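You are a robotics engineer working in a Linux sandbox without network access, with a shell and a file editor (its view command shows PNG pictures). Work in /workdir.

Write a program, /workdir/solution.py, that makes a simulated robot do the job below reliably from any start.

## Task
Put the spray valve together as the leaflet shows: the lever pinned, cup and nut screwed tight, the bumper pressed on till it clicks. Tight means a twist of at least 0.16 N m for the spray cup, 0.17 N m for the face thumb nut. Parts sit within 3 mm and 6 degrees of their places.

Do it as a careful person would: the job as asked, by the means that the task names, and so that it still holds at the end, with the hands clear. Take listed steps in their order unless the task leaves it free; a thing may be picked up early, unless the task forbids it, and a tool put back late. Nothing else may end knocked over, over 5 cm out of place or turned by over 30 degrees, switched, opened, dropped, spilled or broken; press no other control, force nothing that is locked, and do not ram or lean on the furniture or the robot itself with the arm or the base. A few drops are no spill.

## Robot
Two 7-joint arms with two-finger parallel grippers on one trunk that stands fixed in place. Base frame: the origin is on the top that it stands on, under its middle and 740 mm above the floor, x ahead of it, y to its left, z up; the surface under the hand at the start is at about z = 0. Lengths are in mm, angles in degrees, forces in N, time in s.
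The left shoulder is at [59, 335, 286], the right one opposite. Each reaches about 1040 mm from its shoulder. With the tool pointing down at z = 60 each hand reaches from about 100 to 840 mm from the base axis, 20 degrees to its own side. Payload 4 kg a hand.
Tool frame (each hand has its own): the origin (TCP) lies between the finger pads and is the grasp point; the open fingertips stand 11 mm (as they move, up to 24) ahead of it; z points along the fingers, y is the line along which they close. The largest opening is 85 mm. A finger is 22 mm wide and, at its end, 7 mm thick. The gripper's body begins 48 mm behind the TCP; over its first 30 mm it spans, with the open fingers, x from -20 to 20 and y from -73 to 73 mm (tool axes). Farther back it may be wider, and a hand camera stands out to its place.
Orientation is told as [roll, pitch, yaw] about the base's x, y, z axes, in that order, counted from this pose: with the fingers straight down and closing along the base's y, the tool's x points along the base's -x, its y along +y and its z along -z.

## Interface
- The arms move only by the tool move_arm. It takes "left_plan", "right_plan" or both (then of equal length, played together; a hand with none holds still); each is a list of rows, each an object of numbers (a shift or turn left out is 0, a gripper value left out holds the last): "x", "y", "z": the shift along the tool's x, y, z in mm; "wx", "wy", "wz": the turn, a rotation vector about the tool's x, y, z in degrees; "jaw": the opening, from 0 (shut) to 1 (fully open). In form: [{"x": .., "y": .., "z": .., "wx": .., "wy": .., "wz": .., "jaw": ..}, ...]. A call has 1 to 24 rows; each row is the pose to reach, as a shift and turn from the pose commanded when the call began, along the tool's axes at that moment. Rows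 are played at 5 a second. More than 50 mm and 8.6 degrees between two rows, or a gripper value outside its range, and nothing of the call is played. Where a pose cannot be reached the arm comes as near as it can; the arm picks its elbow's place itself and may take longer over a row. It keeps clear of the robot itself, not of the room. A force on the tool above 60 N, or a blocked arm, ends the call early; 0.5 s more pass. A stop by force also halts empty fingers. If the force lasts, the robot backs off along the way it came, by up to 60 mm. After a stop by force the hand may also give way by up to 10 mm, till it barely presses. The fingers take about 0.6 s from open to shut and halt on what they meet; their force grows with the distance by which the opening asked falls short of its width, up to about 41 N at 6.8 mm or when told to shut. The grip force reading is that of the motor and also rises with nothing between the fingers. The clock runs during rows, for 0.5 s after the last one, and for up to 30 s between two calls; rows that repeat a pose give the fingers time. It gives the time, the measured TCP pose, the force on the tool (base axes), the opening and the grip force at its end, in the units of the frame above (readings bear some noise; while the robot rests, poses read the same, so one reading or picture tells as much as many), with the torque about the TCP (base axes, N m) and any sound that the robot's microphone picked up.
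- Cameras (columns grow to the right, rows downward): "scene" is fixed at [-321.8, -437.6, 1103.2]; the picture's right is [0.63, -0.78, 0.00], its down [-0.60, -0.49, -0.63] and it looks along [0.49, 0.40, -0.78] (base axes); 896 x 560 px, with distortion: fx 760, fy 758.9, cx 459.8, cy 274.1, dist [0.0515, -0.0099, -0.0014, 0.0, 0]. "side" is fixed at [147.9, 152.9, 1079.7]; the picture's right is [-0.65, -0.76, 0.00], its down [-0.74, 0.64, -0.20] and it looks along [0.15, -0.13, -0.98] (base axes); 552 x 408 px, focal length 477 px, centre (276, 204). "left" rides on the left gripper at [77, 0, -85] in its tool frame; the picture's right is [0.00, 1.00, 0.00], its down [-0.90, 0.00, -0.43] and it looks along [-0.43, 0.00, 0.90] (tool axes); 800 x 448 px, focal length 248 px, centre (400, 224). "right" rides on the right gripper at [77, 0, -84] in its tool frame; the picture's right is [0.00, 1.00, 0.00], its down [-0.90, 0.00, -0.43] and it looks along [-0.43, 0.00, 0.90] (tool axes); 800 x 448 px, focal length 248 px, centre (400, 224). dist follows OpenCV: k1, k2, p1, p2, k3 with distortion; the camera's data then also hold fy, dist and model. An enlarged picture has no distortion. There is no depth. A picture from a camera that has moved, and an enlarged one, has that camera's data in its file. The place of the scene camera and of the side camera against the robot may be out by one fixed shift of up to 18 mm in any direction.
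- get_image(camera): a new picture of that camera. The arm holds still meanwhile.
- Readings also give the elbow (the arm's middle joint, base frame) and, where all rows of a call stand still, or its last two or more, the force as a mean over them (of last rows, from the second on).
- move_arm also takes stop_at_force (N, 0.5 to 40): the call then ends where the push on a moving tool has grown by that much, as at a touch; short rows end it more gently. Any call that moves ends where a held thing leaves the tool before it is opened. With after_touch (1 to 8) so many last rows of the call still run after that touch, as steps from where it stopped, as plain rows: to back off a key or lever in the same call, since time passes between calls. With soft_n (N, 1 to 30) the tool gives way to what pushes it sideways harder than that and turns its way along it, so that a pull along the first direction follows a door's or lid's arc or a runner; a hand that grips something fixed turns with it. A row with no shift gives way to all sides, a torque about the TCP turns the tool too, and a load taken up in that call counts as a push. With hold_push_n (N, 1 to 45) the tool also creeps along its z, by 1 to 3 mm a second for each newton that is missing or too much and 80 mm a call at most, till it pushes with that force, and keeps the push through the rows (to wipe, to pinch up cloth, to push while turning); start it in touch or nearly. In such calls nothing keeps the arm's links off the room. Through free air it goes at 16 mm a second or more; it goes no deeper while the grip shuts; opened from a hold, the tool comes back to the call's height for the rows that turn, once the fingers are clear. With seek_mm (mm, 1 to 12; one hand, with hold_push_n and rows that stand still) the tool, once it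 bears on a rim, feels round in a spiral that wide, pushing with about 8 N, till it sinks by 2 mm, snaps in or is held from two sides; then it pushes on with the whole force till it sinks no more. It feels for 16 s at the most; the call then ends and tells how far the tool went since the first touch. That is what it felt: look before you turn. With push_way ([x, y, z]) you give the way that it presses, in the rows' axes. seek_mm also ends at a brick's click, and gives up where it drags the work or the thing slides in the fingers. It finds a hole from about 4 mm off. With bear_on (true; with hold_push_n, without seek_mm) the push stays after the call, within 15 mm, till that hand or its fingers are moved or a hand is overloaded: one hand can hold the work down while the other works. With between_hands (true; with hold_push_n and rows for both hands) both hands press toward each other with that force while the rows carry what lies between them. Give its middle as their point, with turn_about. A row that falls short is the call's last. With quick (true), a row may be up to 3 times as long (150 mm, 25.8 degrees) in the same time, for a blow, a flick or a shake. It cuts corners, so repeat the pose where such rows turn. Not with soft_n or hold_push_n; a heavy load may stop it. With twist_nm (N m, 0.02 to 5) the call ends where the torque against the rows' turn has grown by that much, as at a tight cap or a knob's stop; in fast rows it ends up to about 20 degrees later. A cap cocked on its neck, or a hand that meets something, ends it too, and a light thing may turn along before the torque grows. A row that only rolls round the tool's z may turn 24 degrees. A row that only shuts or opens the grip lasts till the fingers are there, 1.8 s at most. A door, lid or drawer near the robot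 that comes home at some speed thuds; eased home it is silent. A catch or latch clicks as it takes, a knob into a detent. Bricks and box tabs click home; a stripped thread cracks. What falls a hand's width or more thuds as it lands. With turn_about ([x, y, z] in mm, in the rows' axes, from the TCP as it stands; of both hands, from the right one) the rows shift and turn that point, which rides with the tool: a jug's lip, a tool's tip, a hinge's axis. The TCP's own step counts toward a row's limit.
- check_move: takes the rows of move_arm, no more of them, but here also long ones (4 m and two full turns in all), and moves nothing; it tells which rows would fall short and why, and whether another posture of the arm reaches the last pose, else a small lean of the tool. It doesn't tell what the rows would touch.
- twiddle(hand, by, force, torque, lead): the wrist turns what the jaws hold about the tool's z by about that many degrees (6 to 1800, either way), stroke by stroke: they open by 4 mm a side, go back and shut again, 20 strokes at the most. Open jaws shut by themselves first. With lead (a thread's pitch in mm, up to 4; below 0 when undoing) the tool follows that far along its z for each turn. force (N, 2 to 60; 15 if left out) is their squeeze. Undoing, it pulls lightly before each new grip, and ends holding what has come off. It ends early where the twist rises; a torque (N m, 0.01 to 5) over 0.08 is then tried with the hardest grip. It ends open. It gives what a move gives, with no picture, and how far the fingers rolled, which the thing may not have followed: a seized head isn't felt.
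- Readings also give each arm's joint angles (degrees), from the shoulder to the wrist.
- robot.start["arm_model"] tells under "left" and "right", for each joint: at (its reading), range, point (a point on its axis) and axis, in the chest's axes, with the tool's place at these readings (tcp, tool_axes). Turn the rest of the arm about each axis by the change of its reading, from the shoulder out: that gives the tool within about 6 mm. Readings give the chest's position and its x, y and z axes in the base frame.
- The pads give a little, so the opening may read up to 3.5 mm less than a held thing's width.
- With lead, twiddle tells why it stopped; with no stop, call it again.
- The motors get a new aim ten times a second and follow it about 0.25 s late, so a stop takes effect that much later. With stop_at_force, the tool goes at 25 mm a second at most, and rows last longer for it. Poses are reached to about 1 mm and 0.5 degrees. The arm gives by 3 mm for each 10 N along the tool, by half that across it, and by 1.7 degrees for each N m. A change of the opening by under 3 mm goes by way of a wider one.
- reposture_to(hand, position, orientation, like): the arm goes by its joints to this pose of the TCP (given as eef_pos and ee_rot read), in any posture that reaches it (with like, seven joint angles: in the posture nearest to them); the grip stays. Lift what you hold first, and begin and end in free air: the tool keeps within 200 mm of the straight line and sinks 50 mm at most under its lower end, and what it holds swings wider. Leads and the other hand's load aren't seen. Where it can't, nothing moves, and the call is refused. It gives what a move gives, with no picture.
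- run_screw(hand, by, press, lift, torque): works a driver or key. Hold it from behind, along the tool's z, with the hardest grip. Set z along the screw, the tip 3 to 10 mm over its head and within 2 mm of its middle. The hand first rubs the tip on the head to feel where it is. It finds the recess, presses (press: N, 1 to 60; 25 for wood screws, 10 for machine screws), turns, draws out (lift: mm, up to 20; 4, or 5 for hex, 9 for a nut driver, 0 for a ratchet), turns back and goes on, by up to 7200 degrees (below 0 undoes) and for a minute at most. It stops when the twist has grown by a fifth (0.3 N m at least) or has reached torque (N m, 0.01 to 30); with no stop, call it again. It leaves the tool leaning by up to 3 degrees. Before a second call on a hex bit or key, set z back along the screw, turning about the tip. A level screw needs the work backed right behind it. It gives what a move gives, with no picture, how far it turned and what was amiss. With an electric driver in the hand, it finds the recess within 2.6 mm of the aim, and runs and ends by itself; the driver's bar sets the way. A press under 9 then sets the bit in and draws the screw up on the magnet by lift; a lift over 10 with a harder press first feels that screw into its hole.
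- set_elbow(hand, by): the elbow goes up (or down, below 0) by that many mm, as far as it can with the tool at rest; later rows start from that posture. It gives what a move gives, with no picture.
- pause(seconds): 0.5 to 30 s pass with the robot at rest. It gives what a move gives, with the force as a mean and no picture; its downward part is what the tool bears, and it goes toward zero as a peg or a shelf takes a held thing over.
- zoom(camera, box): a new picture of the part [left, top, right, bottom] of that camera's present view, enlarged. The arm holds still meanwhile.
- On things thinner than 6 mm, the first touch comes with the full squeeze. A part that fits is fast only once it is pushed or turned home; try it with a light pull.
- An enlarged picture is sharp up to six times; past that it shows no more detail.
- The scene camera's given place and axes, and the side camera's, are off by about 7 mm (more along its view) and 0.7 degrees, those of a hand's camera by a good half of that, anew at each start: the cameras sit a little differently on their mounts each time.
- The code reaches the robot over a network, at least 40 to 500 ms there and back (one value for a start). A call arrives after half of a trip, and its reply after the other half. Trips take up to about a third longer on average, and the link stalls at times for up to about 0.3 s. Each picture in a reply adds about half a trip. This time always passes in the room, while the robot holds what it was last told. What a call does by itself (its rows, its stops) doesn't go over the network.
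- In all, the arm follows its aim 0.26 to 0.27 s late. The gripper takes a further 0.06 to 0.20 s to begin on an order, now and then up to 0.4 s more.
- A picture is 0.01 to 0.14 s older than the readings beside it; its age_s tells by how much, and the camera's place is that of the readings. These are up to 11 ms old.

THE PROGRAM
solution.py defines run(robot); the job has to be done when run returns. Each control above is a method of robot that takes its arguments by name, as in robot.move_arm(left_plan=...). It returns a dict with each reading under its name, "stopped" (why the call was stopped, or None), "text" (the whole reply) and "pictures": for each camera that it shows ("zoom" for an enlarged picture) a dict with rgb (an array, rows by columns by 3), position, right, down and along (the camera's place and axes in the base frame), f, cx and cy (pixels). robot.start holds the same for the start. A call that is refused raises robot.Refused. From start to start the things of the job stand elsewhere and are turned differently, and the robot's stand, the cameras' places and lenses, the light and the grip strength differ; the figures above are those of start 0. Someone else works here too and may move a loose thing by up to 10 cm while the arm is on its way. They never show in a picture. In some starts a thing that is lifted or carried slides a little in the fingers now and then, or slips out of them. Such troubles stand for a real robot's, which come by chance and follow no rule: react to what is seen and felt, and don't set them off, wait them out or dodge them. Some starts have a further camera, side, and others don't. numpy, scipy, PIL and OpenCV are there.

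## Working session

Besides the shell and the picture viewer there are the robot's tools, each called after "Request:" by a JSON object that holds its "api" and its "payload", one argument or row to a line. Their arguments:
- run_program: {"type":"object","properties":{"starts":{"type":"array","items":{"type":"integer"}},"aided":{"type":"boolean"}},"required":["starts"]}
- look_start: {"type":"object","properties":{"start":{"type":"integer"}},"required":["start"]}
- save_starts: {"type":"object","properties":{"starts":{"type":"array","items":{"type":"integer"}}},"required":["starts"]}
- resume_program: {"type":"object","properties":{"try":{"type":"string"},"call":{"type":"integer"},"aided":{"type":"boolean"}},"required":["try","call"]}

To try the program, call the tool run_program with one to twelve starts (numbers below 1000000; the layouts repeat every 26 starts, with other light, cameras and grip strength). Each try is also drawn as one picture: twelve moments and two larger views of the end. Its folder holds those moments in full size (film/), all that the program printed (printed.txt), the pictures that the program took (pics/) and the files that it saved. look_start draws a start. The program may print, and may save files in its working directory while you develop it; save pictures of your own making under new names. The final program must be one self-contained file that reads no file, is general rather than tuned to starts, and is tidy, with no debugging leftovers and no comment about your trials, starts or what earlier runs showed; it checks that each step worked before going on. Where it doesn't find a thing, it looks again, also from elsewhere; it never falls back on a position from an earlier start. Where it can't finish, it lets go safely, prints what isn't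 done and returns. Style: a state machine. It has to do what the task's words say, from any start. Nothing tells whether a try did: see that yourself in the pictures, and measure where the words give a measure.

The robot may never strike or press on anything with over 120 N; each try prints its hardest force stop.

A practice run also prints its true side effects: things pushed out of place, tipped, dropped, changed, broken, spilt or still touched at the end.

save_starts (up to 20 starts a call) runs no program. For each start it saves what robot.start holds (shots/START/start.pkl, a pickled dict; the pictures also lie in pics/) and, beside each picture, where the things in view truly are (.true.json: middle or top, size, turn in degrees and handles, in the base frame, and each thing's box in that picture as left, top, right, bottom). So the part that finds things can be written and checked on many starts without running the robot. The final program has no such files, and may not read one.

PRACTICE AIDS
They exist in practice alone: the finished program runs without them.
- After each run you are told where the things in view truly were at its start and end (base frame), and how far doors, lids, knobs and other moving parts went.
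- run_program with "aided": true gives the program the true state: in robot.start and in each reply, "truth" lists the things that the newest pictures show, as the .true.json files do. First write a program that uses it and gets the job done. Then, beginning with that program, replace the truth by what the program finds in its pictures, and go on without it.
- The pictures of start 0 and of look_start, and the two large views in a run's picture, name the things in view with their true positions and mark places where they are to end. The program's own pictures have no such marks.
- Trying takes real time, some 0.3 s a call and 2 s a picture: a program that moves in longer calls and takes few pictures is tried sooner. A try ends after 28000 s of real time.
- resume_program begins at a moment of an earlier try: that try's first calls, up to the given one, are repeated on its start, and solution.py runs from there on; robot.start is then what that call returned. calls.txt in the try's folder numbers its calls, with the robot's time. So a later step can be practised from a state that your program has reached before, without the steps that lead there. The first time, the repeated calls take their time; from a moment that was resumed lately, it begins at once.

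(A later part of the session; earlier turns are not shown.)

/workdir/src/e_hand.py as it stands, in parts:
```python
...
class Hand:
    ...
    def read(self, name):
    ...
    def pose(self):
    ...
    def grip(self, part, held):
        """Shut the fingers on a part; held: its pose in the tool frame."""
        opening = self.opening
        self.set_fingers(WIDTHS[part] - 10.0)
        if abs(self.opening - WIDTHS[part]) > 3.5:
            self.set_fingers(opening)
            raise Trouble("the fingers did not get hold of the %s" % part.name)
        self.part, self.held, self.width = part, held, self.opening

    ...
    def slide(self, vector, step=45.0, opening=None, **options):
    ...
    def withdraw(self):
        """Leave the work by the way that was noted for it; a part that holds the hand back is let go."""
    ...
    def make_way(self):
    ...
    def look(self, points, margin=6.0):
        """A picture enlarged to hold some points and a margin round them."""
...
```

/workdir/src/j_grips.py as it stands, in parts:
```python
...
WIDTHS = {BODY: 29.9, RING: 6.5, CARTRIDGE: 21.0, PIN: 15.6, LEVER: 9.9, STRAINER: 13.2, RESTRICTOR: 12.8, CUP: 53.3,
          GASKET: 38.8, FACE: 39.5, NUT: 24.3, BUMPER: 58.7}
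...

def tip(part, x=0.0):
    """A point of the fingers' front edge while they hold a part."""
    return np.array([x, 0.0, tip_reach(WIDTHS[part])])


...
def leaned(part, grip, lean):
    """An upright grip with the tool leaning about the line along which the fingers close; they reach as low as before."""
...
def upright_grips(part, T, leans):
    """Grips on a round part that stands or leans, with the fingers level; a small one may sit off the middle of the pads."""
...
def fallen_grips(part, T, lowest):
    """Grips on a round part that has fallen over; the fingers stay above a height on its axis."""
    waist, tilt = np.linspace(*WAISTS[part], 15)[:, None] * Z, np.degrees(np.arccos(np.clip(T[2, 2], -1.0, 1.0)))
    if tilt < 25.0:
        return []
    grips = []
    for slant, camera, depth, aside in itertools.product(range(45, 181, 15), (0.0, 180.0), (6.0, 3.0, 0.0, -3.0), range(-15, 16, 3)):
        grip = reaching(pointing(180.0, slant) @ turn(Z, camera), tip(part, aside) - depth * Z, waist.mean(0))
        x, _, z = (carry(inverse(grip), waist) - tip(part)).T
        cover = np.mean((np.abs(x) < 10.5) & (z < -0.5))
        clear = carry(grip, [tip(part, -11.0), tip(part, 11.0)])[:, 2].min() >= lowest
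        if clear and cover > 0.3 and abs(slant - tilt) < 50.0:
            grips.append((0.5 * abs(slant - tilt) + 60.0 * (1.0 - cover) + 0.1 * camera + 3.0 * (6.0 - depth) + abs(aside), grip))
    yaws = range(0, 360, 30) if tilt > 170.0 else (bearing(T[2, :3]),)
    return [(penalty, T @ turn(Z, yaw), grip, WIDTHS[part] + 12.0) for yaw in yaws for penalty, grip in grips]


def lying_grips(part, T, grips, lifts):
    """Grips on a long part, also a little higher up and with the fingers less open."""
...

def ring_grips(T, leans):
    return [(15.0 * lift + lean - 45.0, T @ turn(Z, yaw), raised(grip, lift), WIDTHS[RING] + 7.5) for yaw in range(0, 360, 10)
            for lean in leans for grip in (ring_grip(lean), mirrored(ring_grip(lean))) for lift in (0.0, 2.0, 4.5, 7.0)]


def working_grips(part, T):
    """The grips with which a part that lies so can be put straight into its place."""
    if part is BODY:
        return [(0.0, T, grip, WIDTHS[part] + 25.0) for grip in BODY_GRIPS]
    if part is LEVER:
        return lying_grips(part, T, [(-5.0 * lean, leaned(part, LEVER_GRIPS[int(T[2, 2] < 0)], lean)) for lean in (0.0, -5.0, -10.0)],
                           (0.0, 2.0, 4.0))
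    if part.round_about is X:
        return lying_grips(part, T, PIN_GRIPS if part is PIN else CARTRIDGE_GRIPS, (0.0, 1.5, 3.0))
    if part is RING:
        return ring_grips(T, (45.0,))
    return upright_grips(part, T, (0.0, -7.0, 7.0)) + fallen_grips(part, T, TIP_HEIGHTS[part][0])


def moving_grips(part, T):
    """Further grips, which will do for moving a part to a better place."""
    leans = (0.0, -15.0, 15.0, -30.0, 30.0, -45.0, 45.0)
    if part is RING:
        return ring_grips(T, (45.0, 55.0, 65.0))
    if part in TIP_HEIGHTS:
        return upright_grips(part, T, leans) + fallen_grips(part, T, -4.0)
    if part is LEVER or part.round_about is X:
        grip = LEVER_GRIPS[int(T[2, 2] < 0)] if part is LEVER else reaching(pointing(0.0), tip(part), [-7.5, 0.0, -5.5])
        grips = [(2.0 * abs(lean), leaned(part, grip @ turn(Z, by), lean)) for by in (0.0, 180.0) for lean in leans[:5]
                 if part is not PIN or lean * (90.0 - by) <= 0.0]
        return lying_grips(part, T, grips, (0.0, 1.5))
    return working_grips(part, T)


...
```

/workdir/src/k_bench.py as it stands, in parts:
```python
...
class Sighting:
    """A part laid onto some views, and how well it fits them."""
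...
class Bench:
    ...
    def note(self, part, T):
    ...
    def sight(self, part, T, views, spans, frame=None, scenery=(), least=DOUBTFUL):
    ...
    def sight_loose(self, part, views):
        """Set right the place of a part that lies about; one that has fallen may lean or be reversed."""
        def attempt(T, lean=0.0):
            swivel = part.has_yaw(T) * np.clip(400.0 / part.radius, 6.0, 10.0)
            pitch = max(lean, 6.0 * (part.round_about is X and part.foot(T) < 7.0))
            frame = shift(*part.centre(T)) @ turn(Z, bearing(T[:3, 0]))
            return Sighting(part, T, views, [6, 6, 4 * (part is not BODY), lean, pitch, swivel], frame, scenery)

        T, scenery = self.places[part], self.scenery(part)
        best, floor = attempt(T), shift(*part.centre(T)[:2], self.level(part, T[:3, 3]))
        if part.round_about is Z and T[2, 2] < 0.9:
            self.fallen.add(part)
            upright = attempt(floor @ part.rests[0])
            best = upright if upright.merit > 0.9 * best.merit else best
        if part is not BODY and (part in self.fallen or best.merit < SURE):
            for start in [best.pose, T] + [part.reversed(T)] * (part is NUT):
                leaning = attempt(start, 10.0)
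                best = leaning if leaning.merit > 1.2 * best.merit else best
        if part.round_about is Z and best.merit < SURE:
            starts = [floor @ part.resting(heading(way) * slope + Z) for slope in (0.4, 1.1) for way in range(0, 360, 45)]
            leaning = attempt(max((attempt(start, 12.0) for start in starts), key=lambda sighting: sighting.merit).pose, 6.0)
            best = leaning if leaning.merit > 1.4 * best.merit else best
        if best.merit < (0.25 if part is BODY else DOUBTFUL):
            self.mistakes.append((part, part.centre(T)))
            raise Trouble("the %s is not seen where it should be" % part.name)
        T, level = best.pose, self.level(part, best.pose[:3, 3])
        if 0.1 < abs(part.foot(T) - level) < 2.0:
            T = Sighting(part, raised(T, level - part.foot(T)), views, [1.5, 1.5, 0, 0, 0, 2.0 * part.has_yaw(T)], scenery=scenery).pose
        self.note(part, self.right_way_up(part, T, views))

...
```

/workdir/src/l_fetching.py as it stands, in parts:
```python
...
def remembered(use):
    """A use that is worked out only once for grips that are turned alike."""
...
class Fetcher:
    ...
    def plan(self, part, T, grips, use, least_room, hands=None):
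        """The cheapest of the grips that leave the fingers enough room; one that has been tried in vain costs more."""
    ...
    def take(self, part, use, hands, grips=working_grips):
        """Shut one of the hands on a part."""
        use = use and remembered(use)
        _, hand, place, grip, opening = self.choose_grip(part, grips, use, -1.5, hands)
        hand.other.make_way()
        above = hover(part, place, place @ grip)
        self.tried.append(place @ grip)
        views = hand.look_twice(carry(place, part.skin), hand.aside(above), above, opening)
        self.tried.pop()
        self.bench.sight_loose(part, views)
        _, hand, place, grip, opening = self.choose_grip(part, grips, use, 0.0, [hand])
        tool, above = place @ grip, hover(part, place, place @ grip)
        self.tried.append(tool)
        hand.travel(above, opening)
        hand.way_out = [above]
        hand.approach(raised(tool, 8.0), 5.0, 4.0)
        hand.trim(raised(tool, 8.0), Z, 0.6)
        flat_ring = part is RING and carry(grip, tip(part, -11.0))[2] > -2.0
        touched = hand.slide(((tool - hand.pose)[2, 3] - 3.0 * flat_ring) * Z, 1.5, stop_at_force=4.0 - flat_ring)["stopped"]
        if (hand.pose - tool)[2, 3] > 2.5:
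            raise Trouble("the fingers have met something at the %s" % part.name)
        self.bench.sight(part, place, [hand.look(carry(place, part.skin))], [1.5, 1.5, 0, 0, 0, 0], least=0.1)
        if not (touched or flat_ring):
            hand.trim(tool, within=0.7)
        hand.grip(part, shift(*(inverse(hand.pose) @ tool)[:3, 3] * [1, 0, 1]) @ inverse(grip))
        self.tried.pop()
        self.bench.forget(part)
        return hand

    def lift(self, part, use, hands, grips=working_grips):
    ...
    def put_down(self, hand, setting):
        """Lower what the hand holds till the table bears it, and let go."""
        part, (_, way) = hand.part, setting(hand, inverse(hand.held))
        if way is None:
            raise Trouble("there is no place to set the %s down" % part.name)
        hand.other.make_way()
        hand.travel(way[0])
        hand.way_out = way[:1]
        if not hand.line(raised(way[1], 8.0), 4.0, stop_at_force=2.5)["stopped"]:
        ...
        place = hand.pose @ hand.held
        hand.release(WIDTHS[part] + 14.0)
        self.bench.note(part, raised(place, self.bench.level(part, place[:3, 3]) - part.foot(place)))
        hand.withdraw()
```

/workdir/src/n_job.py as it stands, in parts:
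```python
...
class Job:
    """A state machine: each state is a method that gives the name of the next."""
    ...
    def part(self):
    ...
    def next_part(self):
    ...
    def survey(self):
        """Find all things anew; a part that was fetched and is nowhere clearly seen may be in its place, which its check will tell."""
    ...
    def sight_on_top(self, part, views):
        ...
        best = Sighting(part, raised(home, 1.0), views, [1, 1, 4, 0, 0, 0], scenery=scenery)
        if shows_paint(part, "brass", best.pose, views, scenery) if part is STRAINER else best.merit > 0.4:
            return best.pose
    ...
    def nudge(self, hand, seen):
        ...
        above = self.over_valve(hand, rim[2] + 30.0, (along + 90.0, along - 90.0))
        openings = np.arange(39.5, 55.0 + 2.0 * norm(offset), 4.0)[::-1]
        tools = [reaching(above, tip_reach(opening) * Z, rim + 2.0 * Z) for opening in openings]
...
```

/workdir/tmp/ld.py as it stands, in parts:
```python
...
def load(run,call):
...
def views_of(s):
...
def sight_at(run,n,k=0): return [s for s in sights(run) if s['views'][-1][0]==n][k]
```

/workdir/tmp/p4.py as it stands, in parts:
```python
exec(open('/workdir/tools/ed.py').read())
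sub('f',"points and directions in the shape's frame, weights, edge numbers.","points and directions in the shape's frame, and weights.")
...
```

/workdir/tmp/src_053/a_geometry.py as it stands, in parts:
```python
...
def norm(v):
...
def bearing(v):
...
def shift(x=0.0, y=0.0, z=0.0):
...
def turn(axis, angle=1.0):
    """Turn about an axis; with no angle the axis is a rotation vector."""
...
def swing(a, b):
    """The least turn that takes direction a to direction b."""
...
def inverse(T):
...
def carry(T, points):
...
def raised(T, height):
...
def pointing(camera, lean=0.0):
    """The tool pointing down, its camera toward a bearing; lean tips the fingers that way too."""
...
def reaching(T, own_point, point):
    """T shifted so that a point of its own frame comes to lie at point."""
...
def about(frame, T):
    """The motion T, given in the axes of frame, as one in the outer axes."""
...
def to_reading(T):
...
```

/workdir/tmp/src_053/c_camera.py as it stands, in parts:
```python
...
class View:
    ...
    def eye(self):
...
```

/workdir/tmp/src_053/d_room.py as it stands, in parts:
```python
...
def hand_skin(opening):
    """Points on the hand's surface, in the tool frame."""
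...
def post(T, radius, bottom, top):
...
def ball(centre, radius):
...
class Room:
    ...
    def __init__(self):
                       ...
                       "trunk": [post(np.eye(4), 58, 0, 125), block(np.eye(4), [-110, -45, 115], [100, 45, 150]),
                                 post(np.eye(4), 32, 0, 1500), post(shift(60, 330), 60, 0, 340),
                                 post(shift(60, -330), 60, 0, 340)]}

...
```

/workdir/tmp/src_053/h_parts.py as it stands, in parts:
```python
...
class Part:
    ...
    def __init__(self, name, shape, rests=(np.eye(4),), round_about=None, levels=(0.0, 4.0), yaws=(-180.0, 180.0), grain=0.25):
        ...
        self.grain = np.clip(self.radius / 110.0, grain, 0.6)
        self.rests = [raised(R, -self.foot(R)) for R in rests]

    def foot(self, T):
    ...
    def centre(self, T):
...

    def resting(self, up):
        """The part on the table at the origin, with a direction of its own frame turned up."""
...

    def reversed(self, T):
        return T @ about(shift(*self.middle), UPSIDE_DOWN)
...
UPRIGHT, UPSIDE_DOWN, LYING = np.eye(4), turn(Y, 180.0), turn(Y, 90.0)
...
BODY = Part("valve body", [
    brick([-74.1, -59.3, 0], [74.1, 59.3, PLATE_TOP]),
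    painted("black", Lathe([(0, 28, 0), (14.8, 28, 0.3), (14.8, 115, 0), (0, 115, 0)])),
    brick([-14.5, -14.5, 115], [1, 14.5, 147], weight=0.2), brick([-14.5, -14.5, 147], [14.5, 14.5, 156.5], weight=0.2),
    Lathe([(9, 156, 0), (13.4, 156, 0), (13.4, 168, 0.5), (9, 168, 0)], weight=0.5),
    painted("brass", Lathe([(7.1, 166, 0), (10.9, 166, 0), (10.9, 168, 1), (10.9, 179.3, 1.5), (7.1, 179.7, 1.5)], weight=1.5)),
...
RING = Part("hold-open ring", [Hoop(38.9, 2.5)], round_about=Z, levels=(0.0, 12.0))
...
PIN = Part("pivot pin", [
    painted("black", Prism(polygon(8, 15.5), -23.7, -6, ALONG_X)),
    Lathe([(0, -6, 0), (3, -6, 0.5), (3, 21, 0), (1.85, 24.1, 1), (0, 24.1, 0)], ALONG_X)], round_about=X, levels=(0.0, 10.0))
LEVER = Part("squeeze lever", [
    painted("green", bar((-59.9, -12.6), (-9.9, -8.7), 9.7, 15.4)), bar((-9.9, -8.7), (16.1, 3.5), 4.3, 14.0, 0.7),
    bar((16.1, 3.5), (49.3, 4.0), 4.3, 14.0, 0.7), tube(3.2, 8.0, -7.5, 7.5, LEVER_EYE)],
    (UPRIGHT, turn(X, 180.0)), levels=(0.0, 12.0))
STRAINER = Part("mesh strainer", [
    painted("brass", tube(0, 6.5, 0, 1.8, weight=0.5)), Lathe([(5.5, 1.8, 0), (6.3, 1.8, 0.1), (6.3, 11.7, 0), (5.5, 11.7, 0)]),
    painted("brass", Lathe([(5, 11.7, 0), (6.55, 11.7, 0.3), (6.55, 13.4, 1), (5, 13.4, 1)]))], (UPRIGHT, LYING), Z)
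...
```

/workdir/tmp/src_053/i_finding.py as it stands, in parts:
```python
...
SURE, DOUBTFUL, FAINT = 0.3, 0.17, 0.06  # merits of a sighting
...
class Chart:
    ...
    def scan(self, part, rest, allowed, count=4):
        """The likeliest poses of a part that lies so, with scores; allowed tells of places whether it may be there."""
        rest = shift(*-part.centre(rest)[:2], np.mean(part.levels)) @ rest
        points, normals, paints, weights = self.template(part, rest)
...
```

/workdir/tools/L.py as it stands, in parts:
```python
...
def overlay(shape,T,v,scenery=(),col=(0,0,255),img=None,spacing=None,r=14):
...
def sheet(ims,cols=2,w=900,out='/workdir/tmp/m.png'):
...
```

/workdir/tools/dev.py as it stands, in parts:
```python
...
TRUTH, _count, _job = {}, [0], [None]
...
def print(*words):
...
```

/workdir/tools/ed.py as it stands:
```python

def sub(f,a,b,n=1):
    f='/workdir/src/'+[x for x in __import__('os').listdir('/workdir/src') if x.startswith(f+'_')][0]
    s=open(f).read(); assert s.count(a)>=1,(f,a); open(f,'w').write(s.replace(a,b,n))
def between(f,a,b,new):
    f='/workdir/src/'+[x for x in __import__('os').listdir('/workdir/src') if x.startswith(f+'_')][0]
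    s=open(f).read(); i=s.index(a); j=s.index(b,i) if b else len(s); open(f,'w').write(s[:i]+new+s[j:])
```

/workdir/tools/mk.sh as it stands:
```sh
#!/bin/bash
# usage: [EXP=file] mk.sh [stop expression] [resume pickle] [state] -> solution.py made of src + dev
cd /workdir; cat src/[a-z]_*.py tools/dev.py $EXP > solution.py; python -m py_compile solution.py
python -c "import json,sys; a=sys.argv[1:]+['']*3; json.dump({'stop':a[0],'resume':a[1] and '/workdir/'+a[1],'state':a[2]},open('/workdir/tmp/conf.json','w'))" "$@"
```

```bash
cd /workdir; rm -rf tmp/src_057; cp -r src tmp/src_057; cat > tmp/e1.py <<'E'
exec(open('/workdir/tools/ed.py').read())
# A
sub('n','np.arange(39.5, 55.0','np.arange(37.0, 55.0')
sub('n','if part is STRAINER else best.merit > 0.4:','if part is STRAINER else best.merit > 0.4 and best.pose[2, 3] < seat + 2.5:')
# D
sub('d','''post(np.eye(4), 32, 0, 1500), post(shift(60, 330), 60, 0, 340),
                                 post(shift(60, -330), 60, 0, 340)]}''','''post(np.eye(4), 32, 0, 1500)],
                       "shoulders": [solid for y in (335, -335) for solid in (post(shift(60, y), 60, 0, 340), ball([60, y, 286], 82))]}''')
# B
sub('h','''        self.rests = [raised(R, -self.foot(R)) for R in rests]
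''','''        self.rests = [self.settled(R) for R in rests]
''')
between('h','    def resting(self, up):','    def reversed(','''    def settled(self, R):
        """The part turned so, on the table at the origin."""
        return shift(*-self.centre(R)[:2], -self.foot(R)) @ R

    def resting(self, up):
        """The part settled with a direction of its own frame turned up."""
        return self.settled(swing(up, Z))

''')
sub('h','(UPRIGHT, turn(X, 180.0)), levels=(0.0, 12.0))','(UPRIGHT, turn(X, 180.0), turn(X, 90.0) @ turn(Z, -14.5), turn(X, -90.0) @ turn(Z, -12.6)), levels=(0.0, 12.0))')
sub('i','rest = shift(*-part.centre(rest)[:2], np.mean(part.levels)) @ rest','rest = raised(rest, np.mean(part.levels))')
sub('j','''def ring_grips(T, leans):''','''def brim_grips(part, T):
    """Grips with a corner of the fingers on the very top of a part, which keep them above a tray's rim."""
    grips = [(150.0 + 3.0 * abs(lean), reaching(pointing(0.0, lean), tip(part, -11.0 * side), [-2.5 * side, 0.0, part.high[2] - 2.8]))
             for side in (1, -1) for lean in (5.0 * side, 15.0 * side, 22.0 * side)]
    return [(penalty, T @ turn(Z, yaw), grip, WIDTHS[part] + 7.0) for yaw in range(0, 360, 10) for penalty, grip in grips]


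def on_edge(part, T):
    return part is LEVER and abs(T[2, 2]) < 0.5


def edge_grips(T):
    """Grips on the lever as it stands on edge. It counts as rolled part of the way and as hanging lower than it does,
    so that it is let go leaning, just above the table, and tips onto its side."""
    frame, rows = shift(*carry(T, [-25.0, -9.9, 0.0])) @ turn(Z, bearing(T[:3, 0])), []
    for roll, camera, lean in itertools.product((40.0, -40.0), (0.0, 180.0), (0.0, -15.0, 15.0)):
        place = about(frame, turn(X, roll)) @ T
        place = place @ shift(z=-14.0 * np.sign(place[2, 2]))
        tool = leaned(LEVER, frame @ reaching(pointing(camera), tip(LEVER), -4.0 * Z), lean)
        rows += [(2.0 * abs(lean) + extra, place, inverse(place) @ tool, opening) for opening, extra in ((29.0, 0.0), (23.0, 30.0))]
    return rows


def ring_grips(T, leans):''')
sub('j','''    if part is LEVER:
        return lying_grips(part, T, [(-5.0''','''    if on_edge(part, T):
        return []
    if part is LEVER:
        return lying_grips(part, T, [(-5.0''')
sub('j','''        return upright_grips(part, T, leans) + fallen_grips(part, T, -4.0)
''','''        return upright_grips(part, T, leans) + fallen_grips(part, T, -4.0) + brim_grips(part, T) * (part is STRAINER and bool(T[2, 2] > 0.9))
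    if on_edge(part, T):
        return edge_grips(T)
''')
sub('j','''def tip(part, x=0.0):''','''def width_of(part, held):
    """How wide a part is between the fingers; held: its pose in the tool frame."""
    return WIDTHS[part] + 6.0 * (part is LEVER and abs(held[1, 2]) > 0.5)


def tip(part, x=0.0):''')
sub('e','if abs(self.opening - WIDTHS[part]) > 3.5:','if abs(self.opening - width_of(part, held)) > 3.5:')
sub('l','''        flat_ring = part is RING and carry(grip, tip(part, -11.0))[2] > -2.0
        touched = hand.slide(((tool - hand.pose)[2, 3] - 3.0 * flat_ring) * Z, 1.5, stop_at_force=4.0 - flat_ring)["stopped"]
''','''        # For a shallow hold the fingers go down till they touch.
        shallow = part in (RING, STRAINER) and carry(inverse(place) @ tool, [tip(part, -11.0), tip(part, 11.0)])[:, 2].min() > part.high[2] - 4.0
        touched = hand.slide(((tool - hand.pose)[2, 3] - 3.0 * shallow) * Z, 1.5, stop_at_force=4.0 - shallow)["stopped"]
''')
sub('l','carry(inverse(place) @ tool, [tip','carry(grip, [tip')
sub('l','''        self.bench.sight(part, place, [hand.look(carry(place, part.skin))], [1.5, 1.5, 0, 0, 0, 0], least=0.1)
        if not (touched or flat_ring):''','''        lying = self.bench.places[part]
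        self.bench.sight(part, lying, [hand.look(carry(lying, part.skin))], [1.5, 1.5, 0, 0, 0, 0], least=0.1)
        if not (touched or shallow):''')
sub('l','''part.foot(place)))
        hand.withdraw()''','''part.foot(place)))
        hand.way_out.insert(0, hand.goal @ shift(z=-15.0))
        hand.withdraw()''')
sub('k','''        if part is not BODY and (part in self.fallen or best.merit < SURE):
''','''        if part is LEVER and best.merit < 0.45:
            tumbled = [attempt(floor @ turn(Z, bearing(T[:3, 0])) @ rest) for rest in part.rests]
            best = max([best, *tumbled], key=lambda sighting: sighting.merit)
        if part is not BODY and (part in self.fallen or best.merit < SURE):
''')
E
python tmp/e1.py; tools/mk.sh; python tools/lint.py; cd tmp; cat > b1.py <<'E'
exec(open('ld.py').read())
import time
for R in LEVER.rests: print(R[2,:3], R[:3,0], LEVER.centre(R))
for n in (226,260):
    s=sight_at('057_start19',n,0); vs=views_of(s)
    job=load('057_start19',220); job.bench.fallen.add(PIN)
    job.bench.note(LEVER,s['start'])
    t=time.time(); job.bench.sight_loose(LEVER,vs); T=job.bench.places[LEVER]; print(time.time()-t, T[2,:3], LEVER.centre(T), s['truth'])
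sheet([overlay(LEVER.shape,T,v) for v in vs])
for h in job.hands:
    t=time.time()
    setting=job.fetcher.setting(LEVER,[h])
    p=job.fetcher.plan(LEVER,T,moving_grips,remembered(setting),0.0)
    print(h.side,p.cost,p.hand and p.hand.side,time.time()-t)
    if p.hand:
        c,way=setting(p.hand,p.grip); print(to_reading(p.place@p.grip),to_reading(way[1]), carry(way[1],hand_skin(23.9))[:,2].min(), LEVER.foot(way[1]@inverse(p.place@p.grip)@T))
job=load('057_start20',201)
t=time.time(); setting=job.fetcher.setting(STRAINER,job.hands)
for lr in (-1.5,0):
    p=job.fetcher.plan(STRAINER,job.bench.places[STRAINER],moving_grips,remembered(setting),lr)
    print(p.cost,p.hand and (p.hand.side,to_reading(p.place@p.grip),p.opening),time.time()-t)
E
python b1.py
```

```text
undefined set()
unused defs []
unused names [] unused attrs set() unused imports set()
unknown attrs set()
unused local edges {'eye'}
unused local edges {'eye'}
long lines [1580]
[0. 0. 1.] [1. 0. 0.] [0.  0.  7.7]
[ 0.  0. -1.] [1. 0. 0.] [0.  0.  7.7]
[-0.3  1.   0. ] [ 1.  -0.  -0.3] [ 0.   0.  12.1]
[ 0.2 -1.   0. ] [ 1.  -0.   0.2] [0.  0.  5.7]
10.042366743087769 [ 0.2 -1.   0. ] [ 341.1 -145.5   11.7] {'name': 'squeeze lever', 'centre': [341.0, -146.0, 15.0], 'size': [35.0, 16.0, 121.0], 'yaw': 179.0, 'tilt': 104, 'foot_top_z': [-16.0, 46.0], 'at': 226}
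9.995912551879883 [-0.2  1.   0. ] [ 341.3 -141.2   15.2] {'name': 'squeeze lever', 'centre': [341.0, -142.0, 15.0], 'size': [35.0, 16.0, 121.0], 'yaw': -180.0, 'tilt': 104, 'foot_top_z': [-16.0, 46.0], 'at': 260}
left 128.497328948005 left 16.40956449508667
([314.74838812701717, -141.47898208088944, 31.065187267609474], [-9.93923337957349e-17, 0.0, 0.495213778827874]) ([392.22480124257476, 230.65290723731812, 34.649107608891185], [50.3568719124071, 0.0747990375968428, 138.16252725390052]) 3.6098746817427703 11.6290087296882
right 124.58883130673478 left 17.115303993225098
([314.74838812701717, -141.47898208088947, 31.06518726760951], [1.4908850069360234e-15, 0.0, 0.49521377882787304]) ([541.2399797693689, -381.79024503509186, 34.842788809042176], [-49.64312808759289, -0.07479903759685552, 71.83747274609941]) 3.7387940865451803 11.636637862539082
296.57043134728434 ('left', ([185.0628265534737, 473.69148901041467, 36.310555633372836], [-6.361109362927034e-14, -15.000000000000721, -149.99999999999997]), 29.2) 16.122554779052734
324.979289488897 ('left', ([183.36923225138054, 473.26684788850673, 41.2431277278009], [-3.3077768687220577e-13, -22.000000000000668, -129.99999999999986]), 20.2) 25.00555729866028
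```

```bash
cd /workdir/tmp; cat > b2.py <<'E'
exec(open('ld.py').read())
import time
_S=Sighting.__init__
def S(self,part,T,views,spans,*a,**k):
    _S(self,part,T,views,spans,*a,**k); print(np.round(T[2,:3],1),LEVER.centre(T),spans,'->',np.round(self.pose[2,:3],2),LEVER.centre(self.pose),round(self.support,2),round(self.merit,2))
Sighting.__init__=S
ims=[]
for n in (226,260):
    s=sight_at('057_start19',n,0); vs=views_of(s)
    job=load('057_start19',220); job.bench.fallen.add(PIN)
    job.bench.note(LEVER,s['start'])
    job.bench.sight_loose(LEVER,vs); T=job.bench.places[LEVER]
    ims+=[overlay(LEVER.shape,T,v) for v in vs]
sheet(ims)
E
python b2.py; cat ../src/g_fitting.py | sed -n 60,175p
```

```text
[-0. -0. -1.] [ 341.1 -150.4   11.7] [6, 6, 4, 0.0, 0.0, np.float64(6.418688115930969)] -> [-0. -0. -1.] [ 340.9 -145.7   12.2] 0.18 0.14
[0. 0. 1.] [ 341.1 -150.4   11.7] [6, 6, 4, 0.0, 0.0, np.float64(6.418688115930969)] -> [-0. -0.  1.] [ 342.3 -146.4   11.6] 0.16 0.04
[ 0.  0. -1.] [ 341.1 -150.4   11.7] [6, 6, 4, 0.0, 0.0, np.float64(6.418688115930969)] -> [-0.  0. -1.] [ 340.9 -145.7   12.2] 0.18 0.14
[-0.3  1.   0. ] [ 341.1 -150.4   16.1] [6, 6, 4, 0.0, 0.0, np.float64(6.418688115930969)] -> [-0.2  1.  -0. ] [ 341.5 -146.8   14.5] 0.2 0.15
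[ 0.2 -1.   0. ] [ 341.1 -150.4    9.7] [6, 6, 4, 0.0, 0.0, np.float64(6.418688115930969)] -> [ 0.2 -1.  -0. ] [ 341.  -147.5   10.8] 0.26 0.23
[ 0.2 -1.  -0. ] [ 341.  -147.5   10.8] [6, 6, 4, 10.0, 10.0, np.float64(6.418688115930969)] -> [ 0.2 -1.   0. ] [ 341.2 -145.5   13.3] 0.61 0.59
[-0. -0. -1.] [ 341.1 -150.4   11.7] [6, 6, 4, 10.0, 10.0, np.float64(6.418688115930969)] -> [-0.  0. -1.] [ 340.5 -150.1   11.8] 0.27 0.24
[ 0.2 -1.   0. ] [ 341.2 -145.5   11.7] [1.5, 1.5, 0, 0, 0, 2.0] -> [ 0.2 -1.   0. ] [ 341.1 -145.5   11.7] 0.6 0.58
[ 0. -0. -1.] [ 341.7 -145.5   11.7] [6, 6, 4, 0.0, 0.0, np.float64(6.418688115930969)] -> [ 0. -0. -1.] [ 340.6 -145.6   12.2] 0.28 0.23
[0. 0. 1.] [ 341.7 -145.5   11.7] [6, 6, 4, 0.0, 0.0, np.float64(6.418688115930969)] -> [-0. -0.  1.] [ 341.3 -143.1   11.8] 0.15 0.04
[ 0.  0. -1.] [ 341.7 -145.5   11.7] [6, 6, 4, 0.0, 0.0, np.float64(6.418688115930969)] -> [-0.  0. -1.] [ 340.6 -145.6   12.2] 0.28 0.23
[-0.3  1.   0. ] [ 341.7 -145.5   16.1] [6, 6, 4, 0.0, 0.0, np.float64(6.418688115930969)] -> [-0.2  1.  -0. ] [ 341.5 -143.3   14.6] 0.28 0.23
[ 0.2 -1.   0. ] [ 341.7 -145.5    9.7] [6, 6, 4, 0.0, 0.0, np.float64(6.418688115930969)] -> [ 0.2 -1.  -0. ] [ 341.5 -143.2   11.9] 0.25 0.21
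[-0.3  1.  -0. ] [ 341.5 -143.3   14.6] [6, 6, 4, 10.0, 10.0, np.float64(6.418688115930969)] -> [-0.2  1.   0. ] [ 341.2 -141.1   16.6] 0.64 0.63
[ 0. -0. -1.] [ 341.7 -145.5   11.7] [6, 6, 4, 10.0, 10.0, np.float64(6.418688115930969)] -> [-0.  0. -1.] [ 340.6 -145.6   11.8] 0.28 0.24
[-0.2  1.   0. ] [ 341.2 -141.1   15.2] [1.5, 1.5, 0, 0, 0, 2.0] -> [-0.2  1.   0. ] [ 341.3 -141.2   15.2] 0.61 0.59
def normals_of(view, points, directions):
    pixels = view.project(points)
    along = view.project(points + 0.05 * directions) - pixels
    return pixels, unit(along)[:, ::-1] * [1, -1]


def pixel_rates(view, points, frame):
    """How the points' pixels move with each of the six amounts of nudged()."""
    pixels = view.project(points)
    return np.stack([(view.project(carry(nudged(np.eye(4), frame, 0.05 * e), points)) - pixels) / 0.05
                     for e in np.eye(6)], -1)


class Fit:
    """A shape laid onto some views. spans: how far it may be off, in the six amounts of nudged()."""

    def __init__(self, shape, T, views, spans, frame=None, scenery=(), grain=0.25):
        self.shape, self.views, self.scenery = shape, views, scenery
        self.start, self.frame = T, T if frame is None else frame
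        self.spans, self.spread = np.array(spans, float), 1.5
        self.size = max(np.ptp(piece.outline, axis=0).max() for piece in shape)
        self.scales = [scale_at(view, self.frame[:3, 3]) for view in views]
        self.grains = [max(grain * scale, 1.0) for scale in self.scales]
        self.edges = [Edges(view.rgb, np.clip(0.4 * g, 0.8, 2.5)) for view, g in zip(views, self.grains)]
        tries = [self.refine(amounts) for amounts in self.search()]
        self.support, amounts = max(tries, key=lambda t: t[0] - 0.02 * self.strain(t[1]))
        self.pose = nudged(T, self.frame, amounts)

    def strain(self, amounts):
        return np.sum((amounts / np.maximum(self.spans, 1e-6)) ** 2, -1)

    def contours(self, T, coarse=1.0):
        return [contour(self.shape, T, view, coarse * max(self.size / 60.0, 3.0 / scale),
                        [*self.scenery, *fingers_in(view)]) for view, scale in zip(self.views, self.scales)]

    def search(self):
        """The few most promising amounts within the spans."""
        looks = []
        for view, (points, directions, weights) in zip(self.views, self.contours(self.start, 1.6)):
            points = carry(self.start, points)
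            pixels, normals = normals_of(view, points, directions @ self.start[:3, :3].T)
            bins = np.round(np.arctan2(normals[:, 1], normals[:, 0]) / np.pi * Edges.BINS).astype(int) % Edges.BINS
            looks.append((pixels, pixel_rates(view, points, self.frame), bins, weights))
        rates = np.vstack([look[1].reshape(-1, 6) / g for look, g in zip(looks, self.grains)])
        if len(rates) < 16:
            return [np.zeros(6)]
        _, sizes, modes = np.linalg.svd(rates * self.spans / np.sqrt(len(rates) / 2), full_matrices=False)
        while np.prod(2 * np.floor(1.1 * sizes / self.spread) + 1) > 5000:
            self.spread *= 1.15
        axes = [self.spread / size * np.arange(-n, n + 1) for size, n in zip(sizes + 1e-9, np.floor(1.1 * sizes / self.spread))]
        grid = np.stack(np.meshgrid(*axes, indexing="ij"), -1)
        amounts = grid.reshape(-1, 6) @ modes * self.spans
        scores, total = np.zeros(len(amounts)), sum(look[3].sum() for look in looks)
        for view, edges, g, (pixels, rates, bins, weights) in zip(self.views, self.edges, self.grains, looks):
            maps = edges.nearness(self.spread * g)
            places = np.clip(pixels + np.tensordot(amounts, rates, (1, 2)) + 0.5, 0, view.size - 1).astype(int)
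            scores += maps[bins, places[..., 1], places[..., 0]] @ weights / total
        scores = (scores - 0.02 * self.strain(amounts)).reshape(grid.shape[:-1])
        peaks = np.flatnonzero(scores == ndimage.maximum_filter(scores, 3, mode="nearest"))
        return amounts[peaks[np.argsort(-scores.ravel()[peaks])[:3]]]

    def refine(self, amounts):
        """Pull the contour onto the nearest edges; gives the support and the amounts."""
        for stage, slack in enumerate(np.geomspace(self.spread, 0.8, 4)):
            T = nudged(self.start, self.frame, amounts)
            if stage in (0, 2):
                contours = self.contours(T)
            rows = []
            for view, edges, g, (points, directions, weight) in zip(self.views, self.edges, self.grains, contours):
                points = carry(T, points)
                pixels, normals = normals_of(view, points, directions @ T[:3, :3].T)
                offset, merit = edges.across(pixels, normals, int(3 * slack * max(self.grains)) + 1)
                rows.append((np.einsum("nk,nkj->nj", normals, pixel_rates(view, points, self.frame)) / g, offset / g, merit, weight))
            rates, offsets, merits, weights = map(np.concatenate, zip(*rows))
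            if len(rates) < 8:
                return 0.0, amounts
            step, each = np.zeros(6), np.arange(len(rates))
            for _ in range(5):
                pulls = merits * np.exp(-0.5 * ((offsets - (rates @ step)[:, None]) / slack) ** 2)
                best = pulls.argmax(1)
                pull = pulls[each, best] * weights * (40.0 / weights.sum() / slack ** 2)
                stiffness = 1.0 / np.maximum(self.spans, 1e-6) ** 2
                step = np.linalg.solve(rates.T @ (rates * pull[:, None]) + np.diag(stiffness),
                                       rates.T @ (pull * offsets[each, best]) - stiffness * amounts)
            amounts = amounts + step
        return float(np.average(pulls[each, best], weights=weights)), amounts


def fingers(tool, opening):
    """A hand's fingers, as scenery."""
    return [(FINGER, tool @ turn(Z, side) @ shift(0.0, opening / 2, tip_reach(opening))) for side in (0.0, 180.0)]


def fingers_in(view):
    return [] if view.opening is None else fingers(view.tool, view.opening)


FINGER = [Prism([(-0.3, 0.5), (9, 0.5), (9, -5), (14, -9), (16, -30), (36, -50), (36, -75), (-0.3, -75)], -11.8, 11.8, ALONG_X)]

GRIPPER_EDGES = np.array([
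    [11.0, -49.2, -1.7, 11.0, -49.21, -25.62], [10.83, -44.19, 5.36, 10.85, -44.22, -25.6],
    [9.23, -50.43, 10.12, 9.45, -44.44, 9.76], [-11.0, -42.65, 6.01, -11.0, -42.65, -25.57],
    [-11.97, -45.77, -25.56, -12.07, -42.95, -25.45], [9.89, -14.81, -48.14, 9.91, -7.7, -48.14],
    [9.88, -7.02, -48.37, 9.96, -0.67, -50.12], [6.8, -56.2, -11.12, 6.64, -56.34, -22.52],
    [6.84, -48.5, -26.16, 6.61, -44.7, -25.97], [6.73, -54.3, 4.66, 6.41, -56.4, 0.46]])


def mount_error(view):
    """How a hand's camera sits on its mount, from a view of its own open gripper; with the fit's support."""
    gripper = [Wire([GRIPPER_EDGES, GRIPPER_EDGES * [1, -1, 1, 1, -1, 1]])]
    view.pose, view.opening, tool = view.given, None, view.given @ inverse(MOUNT)
    frame = placed(view.given, tool[:3, 3])
    rough = max((Fit(gripper, nudged(tool, frame, np.array([0, 0, depth, 0, 0, 0.0])), [view], [6, 10, 3, 0.3, 0.3, 0.3],
                     frame, grain=0.5) for depth in range(-15, 16, 5)), key=lambda fit: fit.support)
    fine = Fit(gripper, rough.pose, [view], [1.5, 1.5, 3, 1, 1, 1], frame, grain=0.15)
    return inverse(view.given) @ tool @ inverse(fine.pose) @ view.given, fine.support
```

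View /workdir/tmp/m.png

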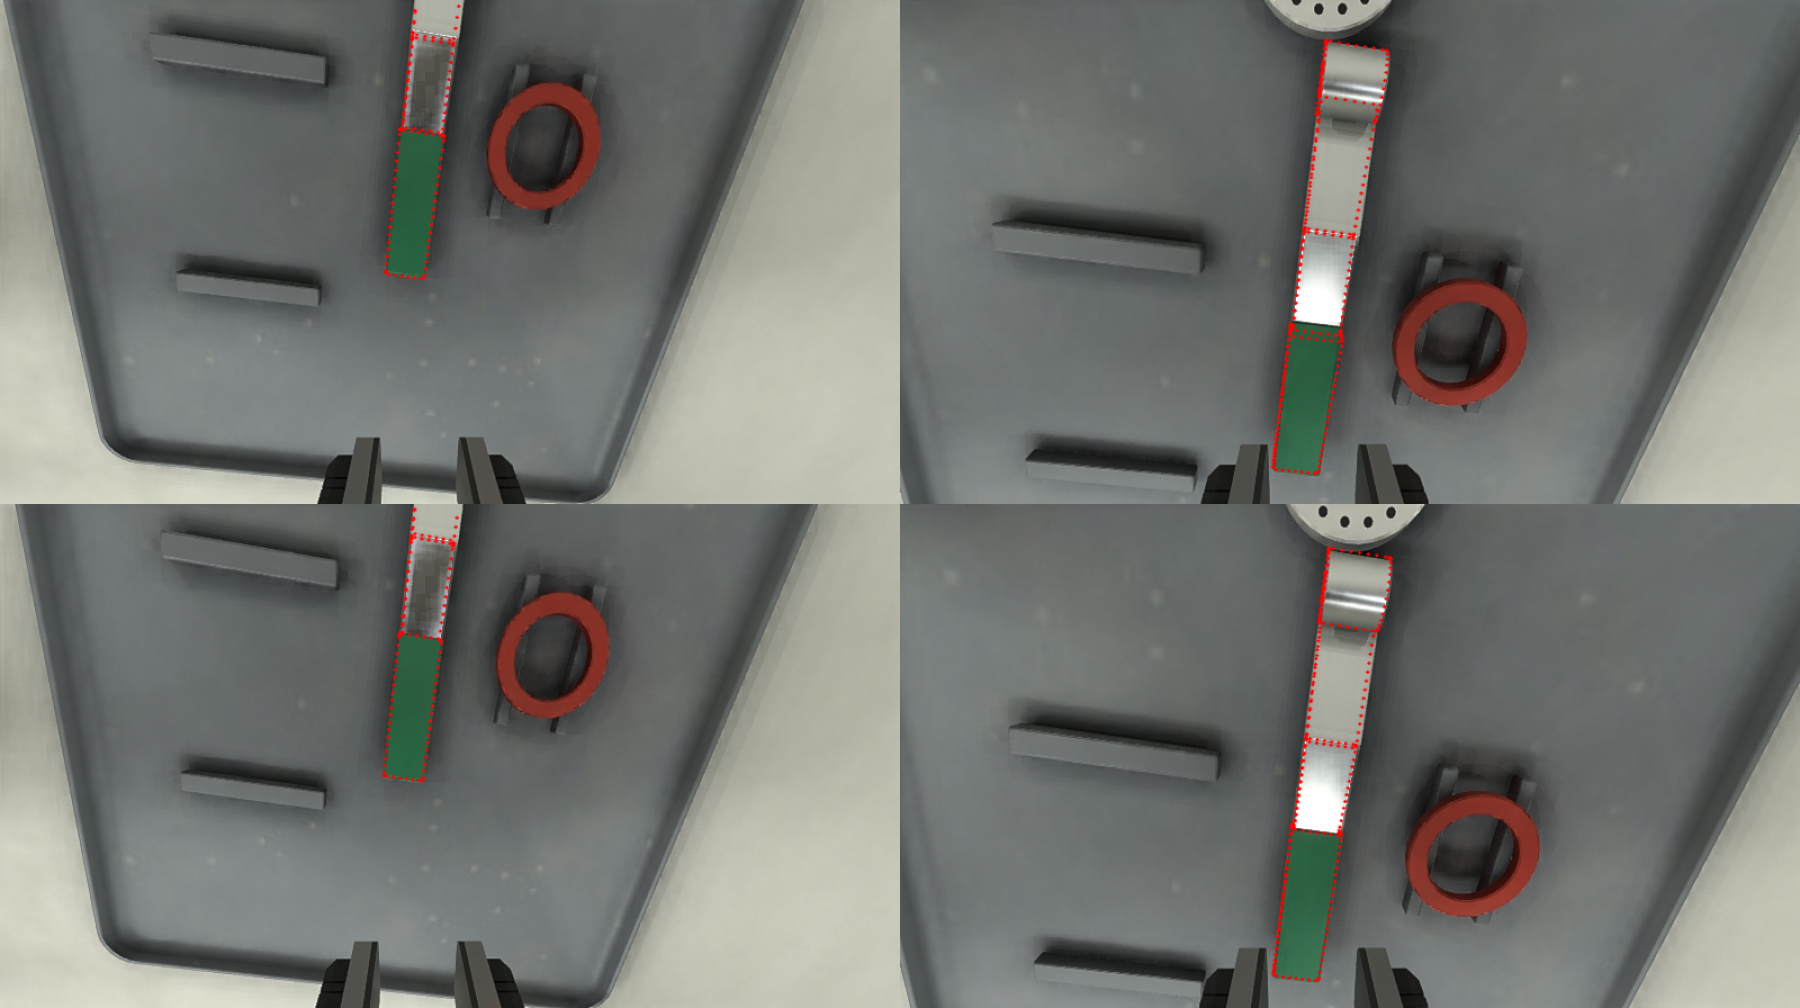

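```bash
cd /workdir; cat > tmp/e2.py <<'E'
exec(open('/workdir/tools/ed.py').read())
sub('k','tumbled = [attempt(floor @ turn(Z, bearing(T[:3, 0])) @ rest) for rest in part.rests]','tumbled = [attempt(attempt(floor @ turn(Z, bearing(T[:3, 0])) @ rest).pose, 6.0) for rest in part.rests]')
sub('j','''        return upright_grips(part, T, leans) + fallen_grips(part, T, -4.0) + brim_grips(part, T) * (part is STRAINER and bool(T[2, 2] > 0.9))
''','''        return upright_grips(part, T, leans) + fallen_grips(part, T, -4.0) + (brim_grips(part, T) if part is STRAINER else [])
''')
sub('j','''    return [(penalty, T @ turn(Z, yaw), grip, WIDTHS[part] + 7.0) for yaw in range(0, 360, 10) for penalty, grip in grips]''',
'''    return [(penalty, T @ turn(Z, yaw), grip, WIDTHS[part] + 7.0) for yaw in range(0, 360, 10) for penalty, grip in grips if T[2, 2] > 0.9]''')
sub('l','''        shallow = part in (RING, STRAINER) and carry(grip, [tip(part, -11.0), tip(part, 11.0)])[:, 2].min() > part.high[2] - 4.0
''','''        depth = part.high[2] - carry(grip, [tip(part, -11.0), tip(part, 11.0)])[:, 2].min()
        shallow = part in (RING, STRAINER) and depth < 4.0
''')
E
python tmp/e2.py; cp tmp/exp.py tmp/exp_gasket.py; cat > tmp/exp.py <<'E'

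_plain_stand = Job.stand_body
_done = []
def _stand(self):
    if _done:
        self.todo = [p for p in self.todo if p in _done[0]]
        if self.todo[0] is BODY and len(_done) > 1: return self.next_part()
    else:
        if norm(self.bench.places[STRAINER][:2, 3] - [184, 474]) < 15:
            _done.extend([(BODY, STRAINER), 1]); return "stand_body"
        _done.append((BODY, PIN, LEVER)); return "stand_body"
    state = _plain_stand(self)
    _done.append(1)
    f = self.fetcher
    roll = 66.0 if self.bench.places[LEVER][1, 3] > 0 else -66.0
    for k in range(3):
        hand = f.lift(LEVER, None, self.hands)
        T = hand.pose @ hand.held
        frame = shift(*carry(T, [-25.0, -9.9, 0.0])) @ turn(Z, bearing(T[:3, 0]))
        place = about(frame, turn(X, roll)) @ T
        place = place @ shift(z=-27.0 * np.sign(place[2, 2]))
        hand.held = inverse(hand.pose) @ place
        f.put_down(hand, f.setting(LEVER, self.hands))
        hand.make_way()
        self.bench.fallen.add(PIN)
        self.bench.survey((BODY, LEVER))
        print("SPOILT", TRUTH["lever"], self.bench.places[LEVER][2, :3])
        if 60 < TRUTH["lever"]["tilt"] < 120: break
        roll = -roll
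    return state
Job.stand_body = _stand
E
EXP=tmp/exp.py tools/mk.sh "_time.time() - _T0[0] > 1100 or state == 'push_home'"; python tools/lint.py
```

```text
undefined set()
unused defs []
unused names [] unused attrs set() unused imports set()
unknown attrs set()
unused local edges {'eye'}
unused local edges {'eye'}
long lines []
```

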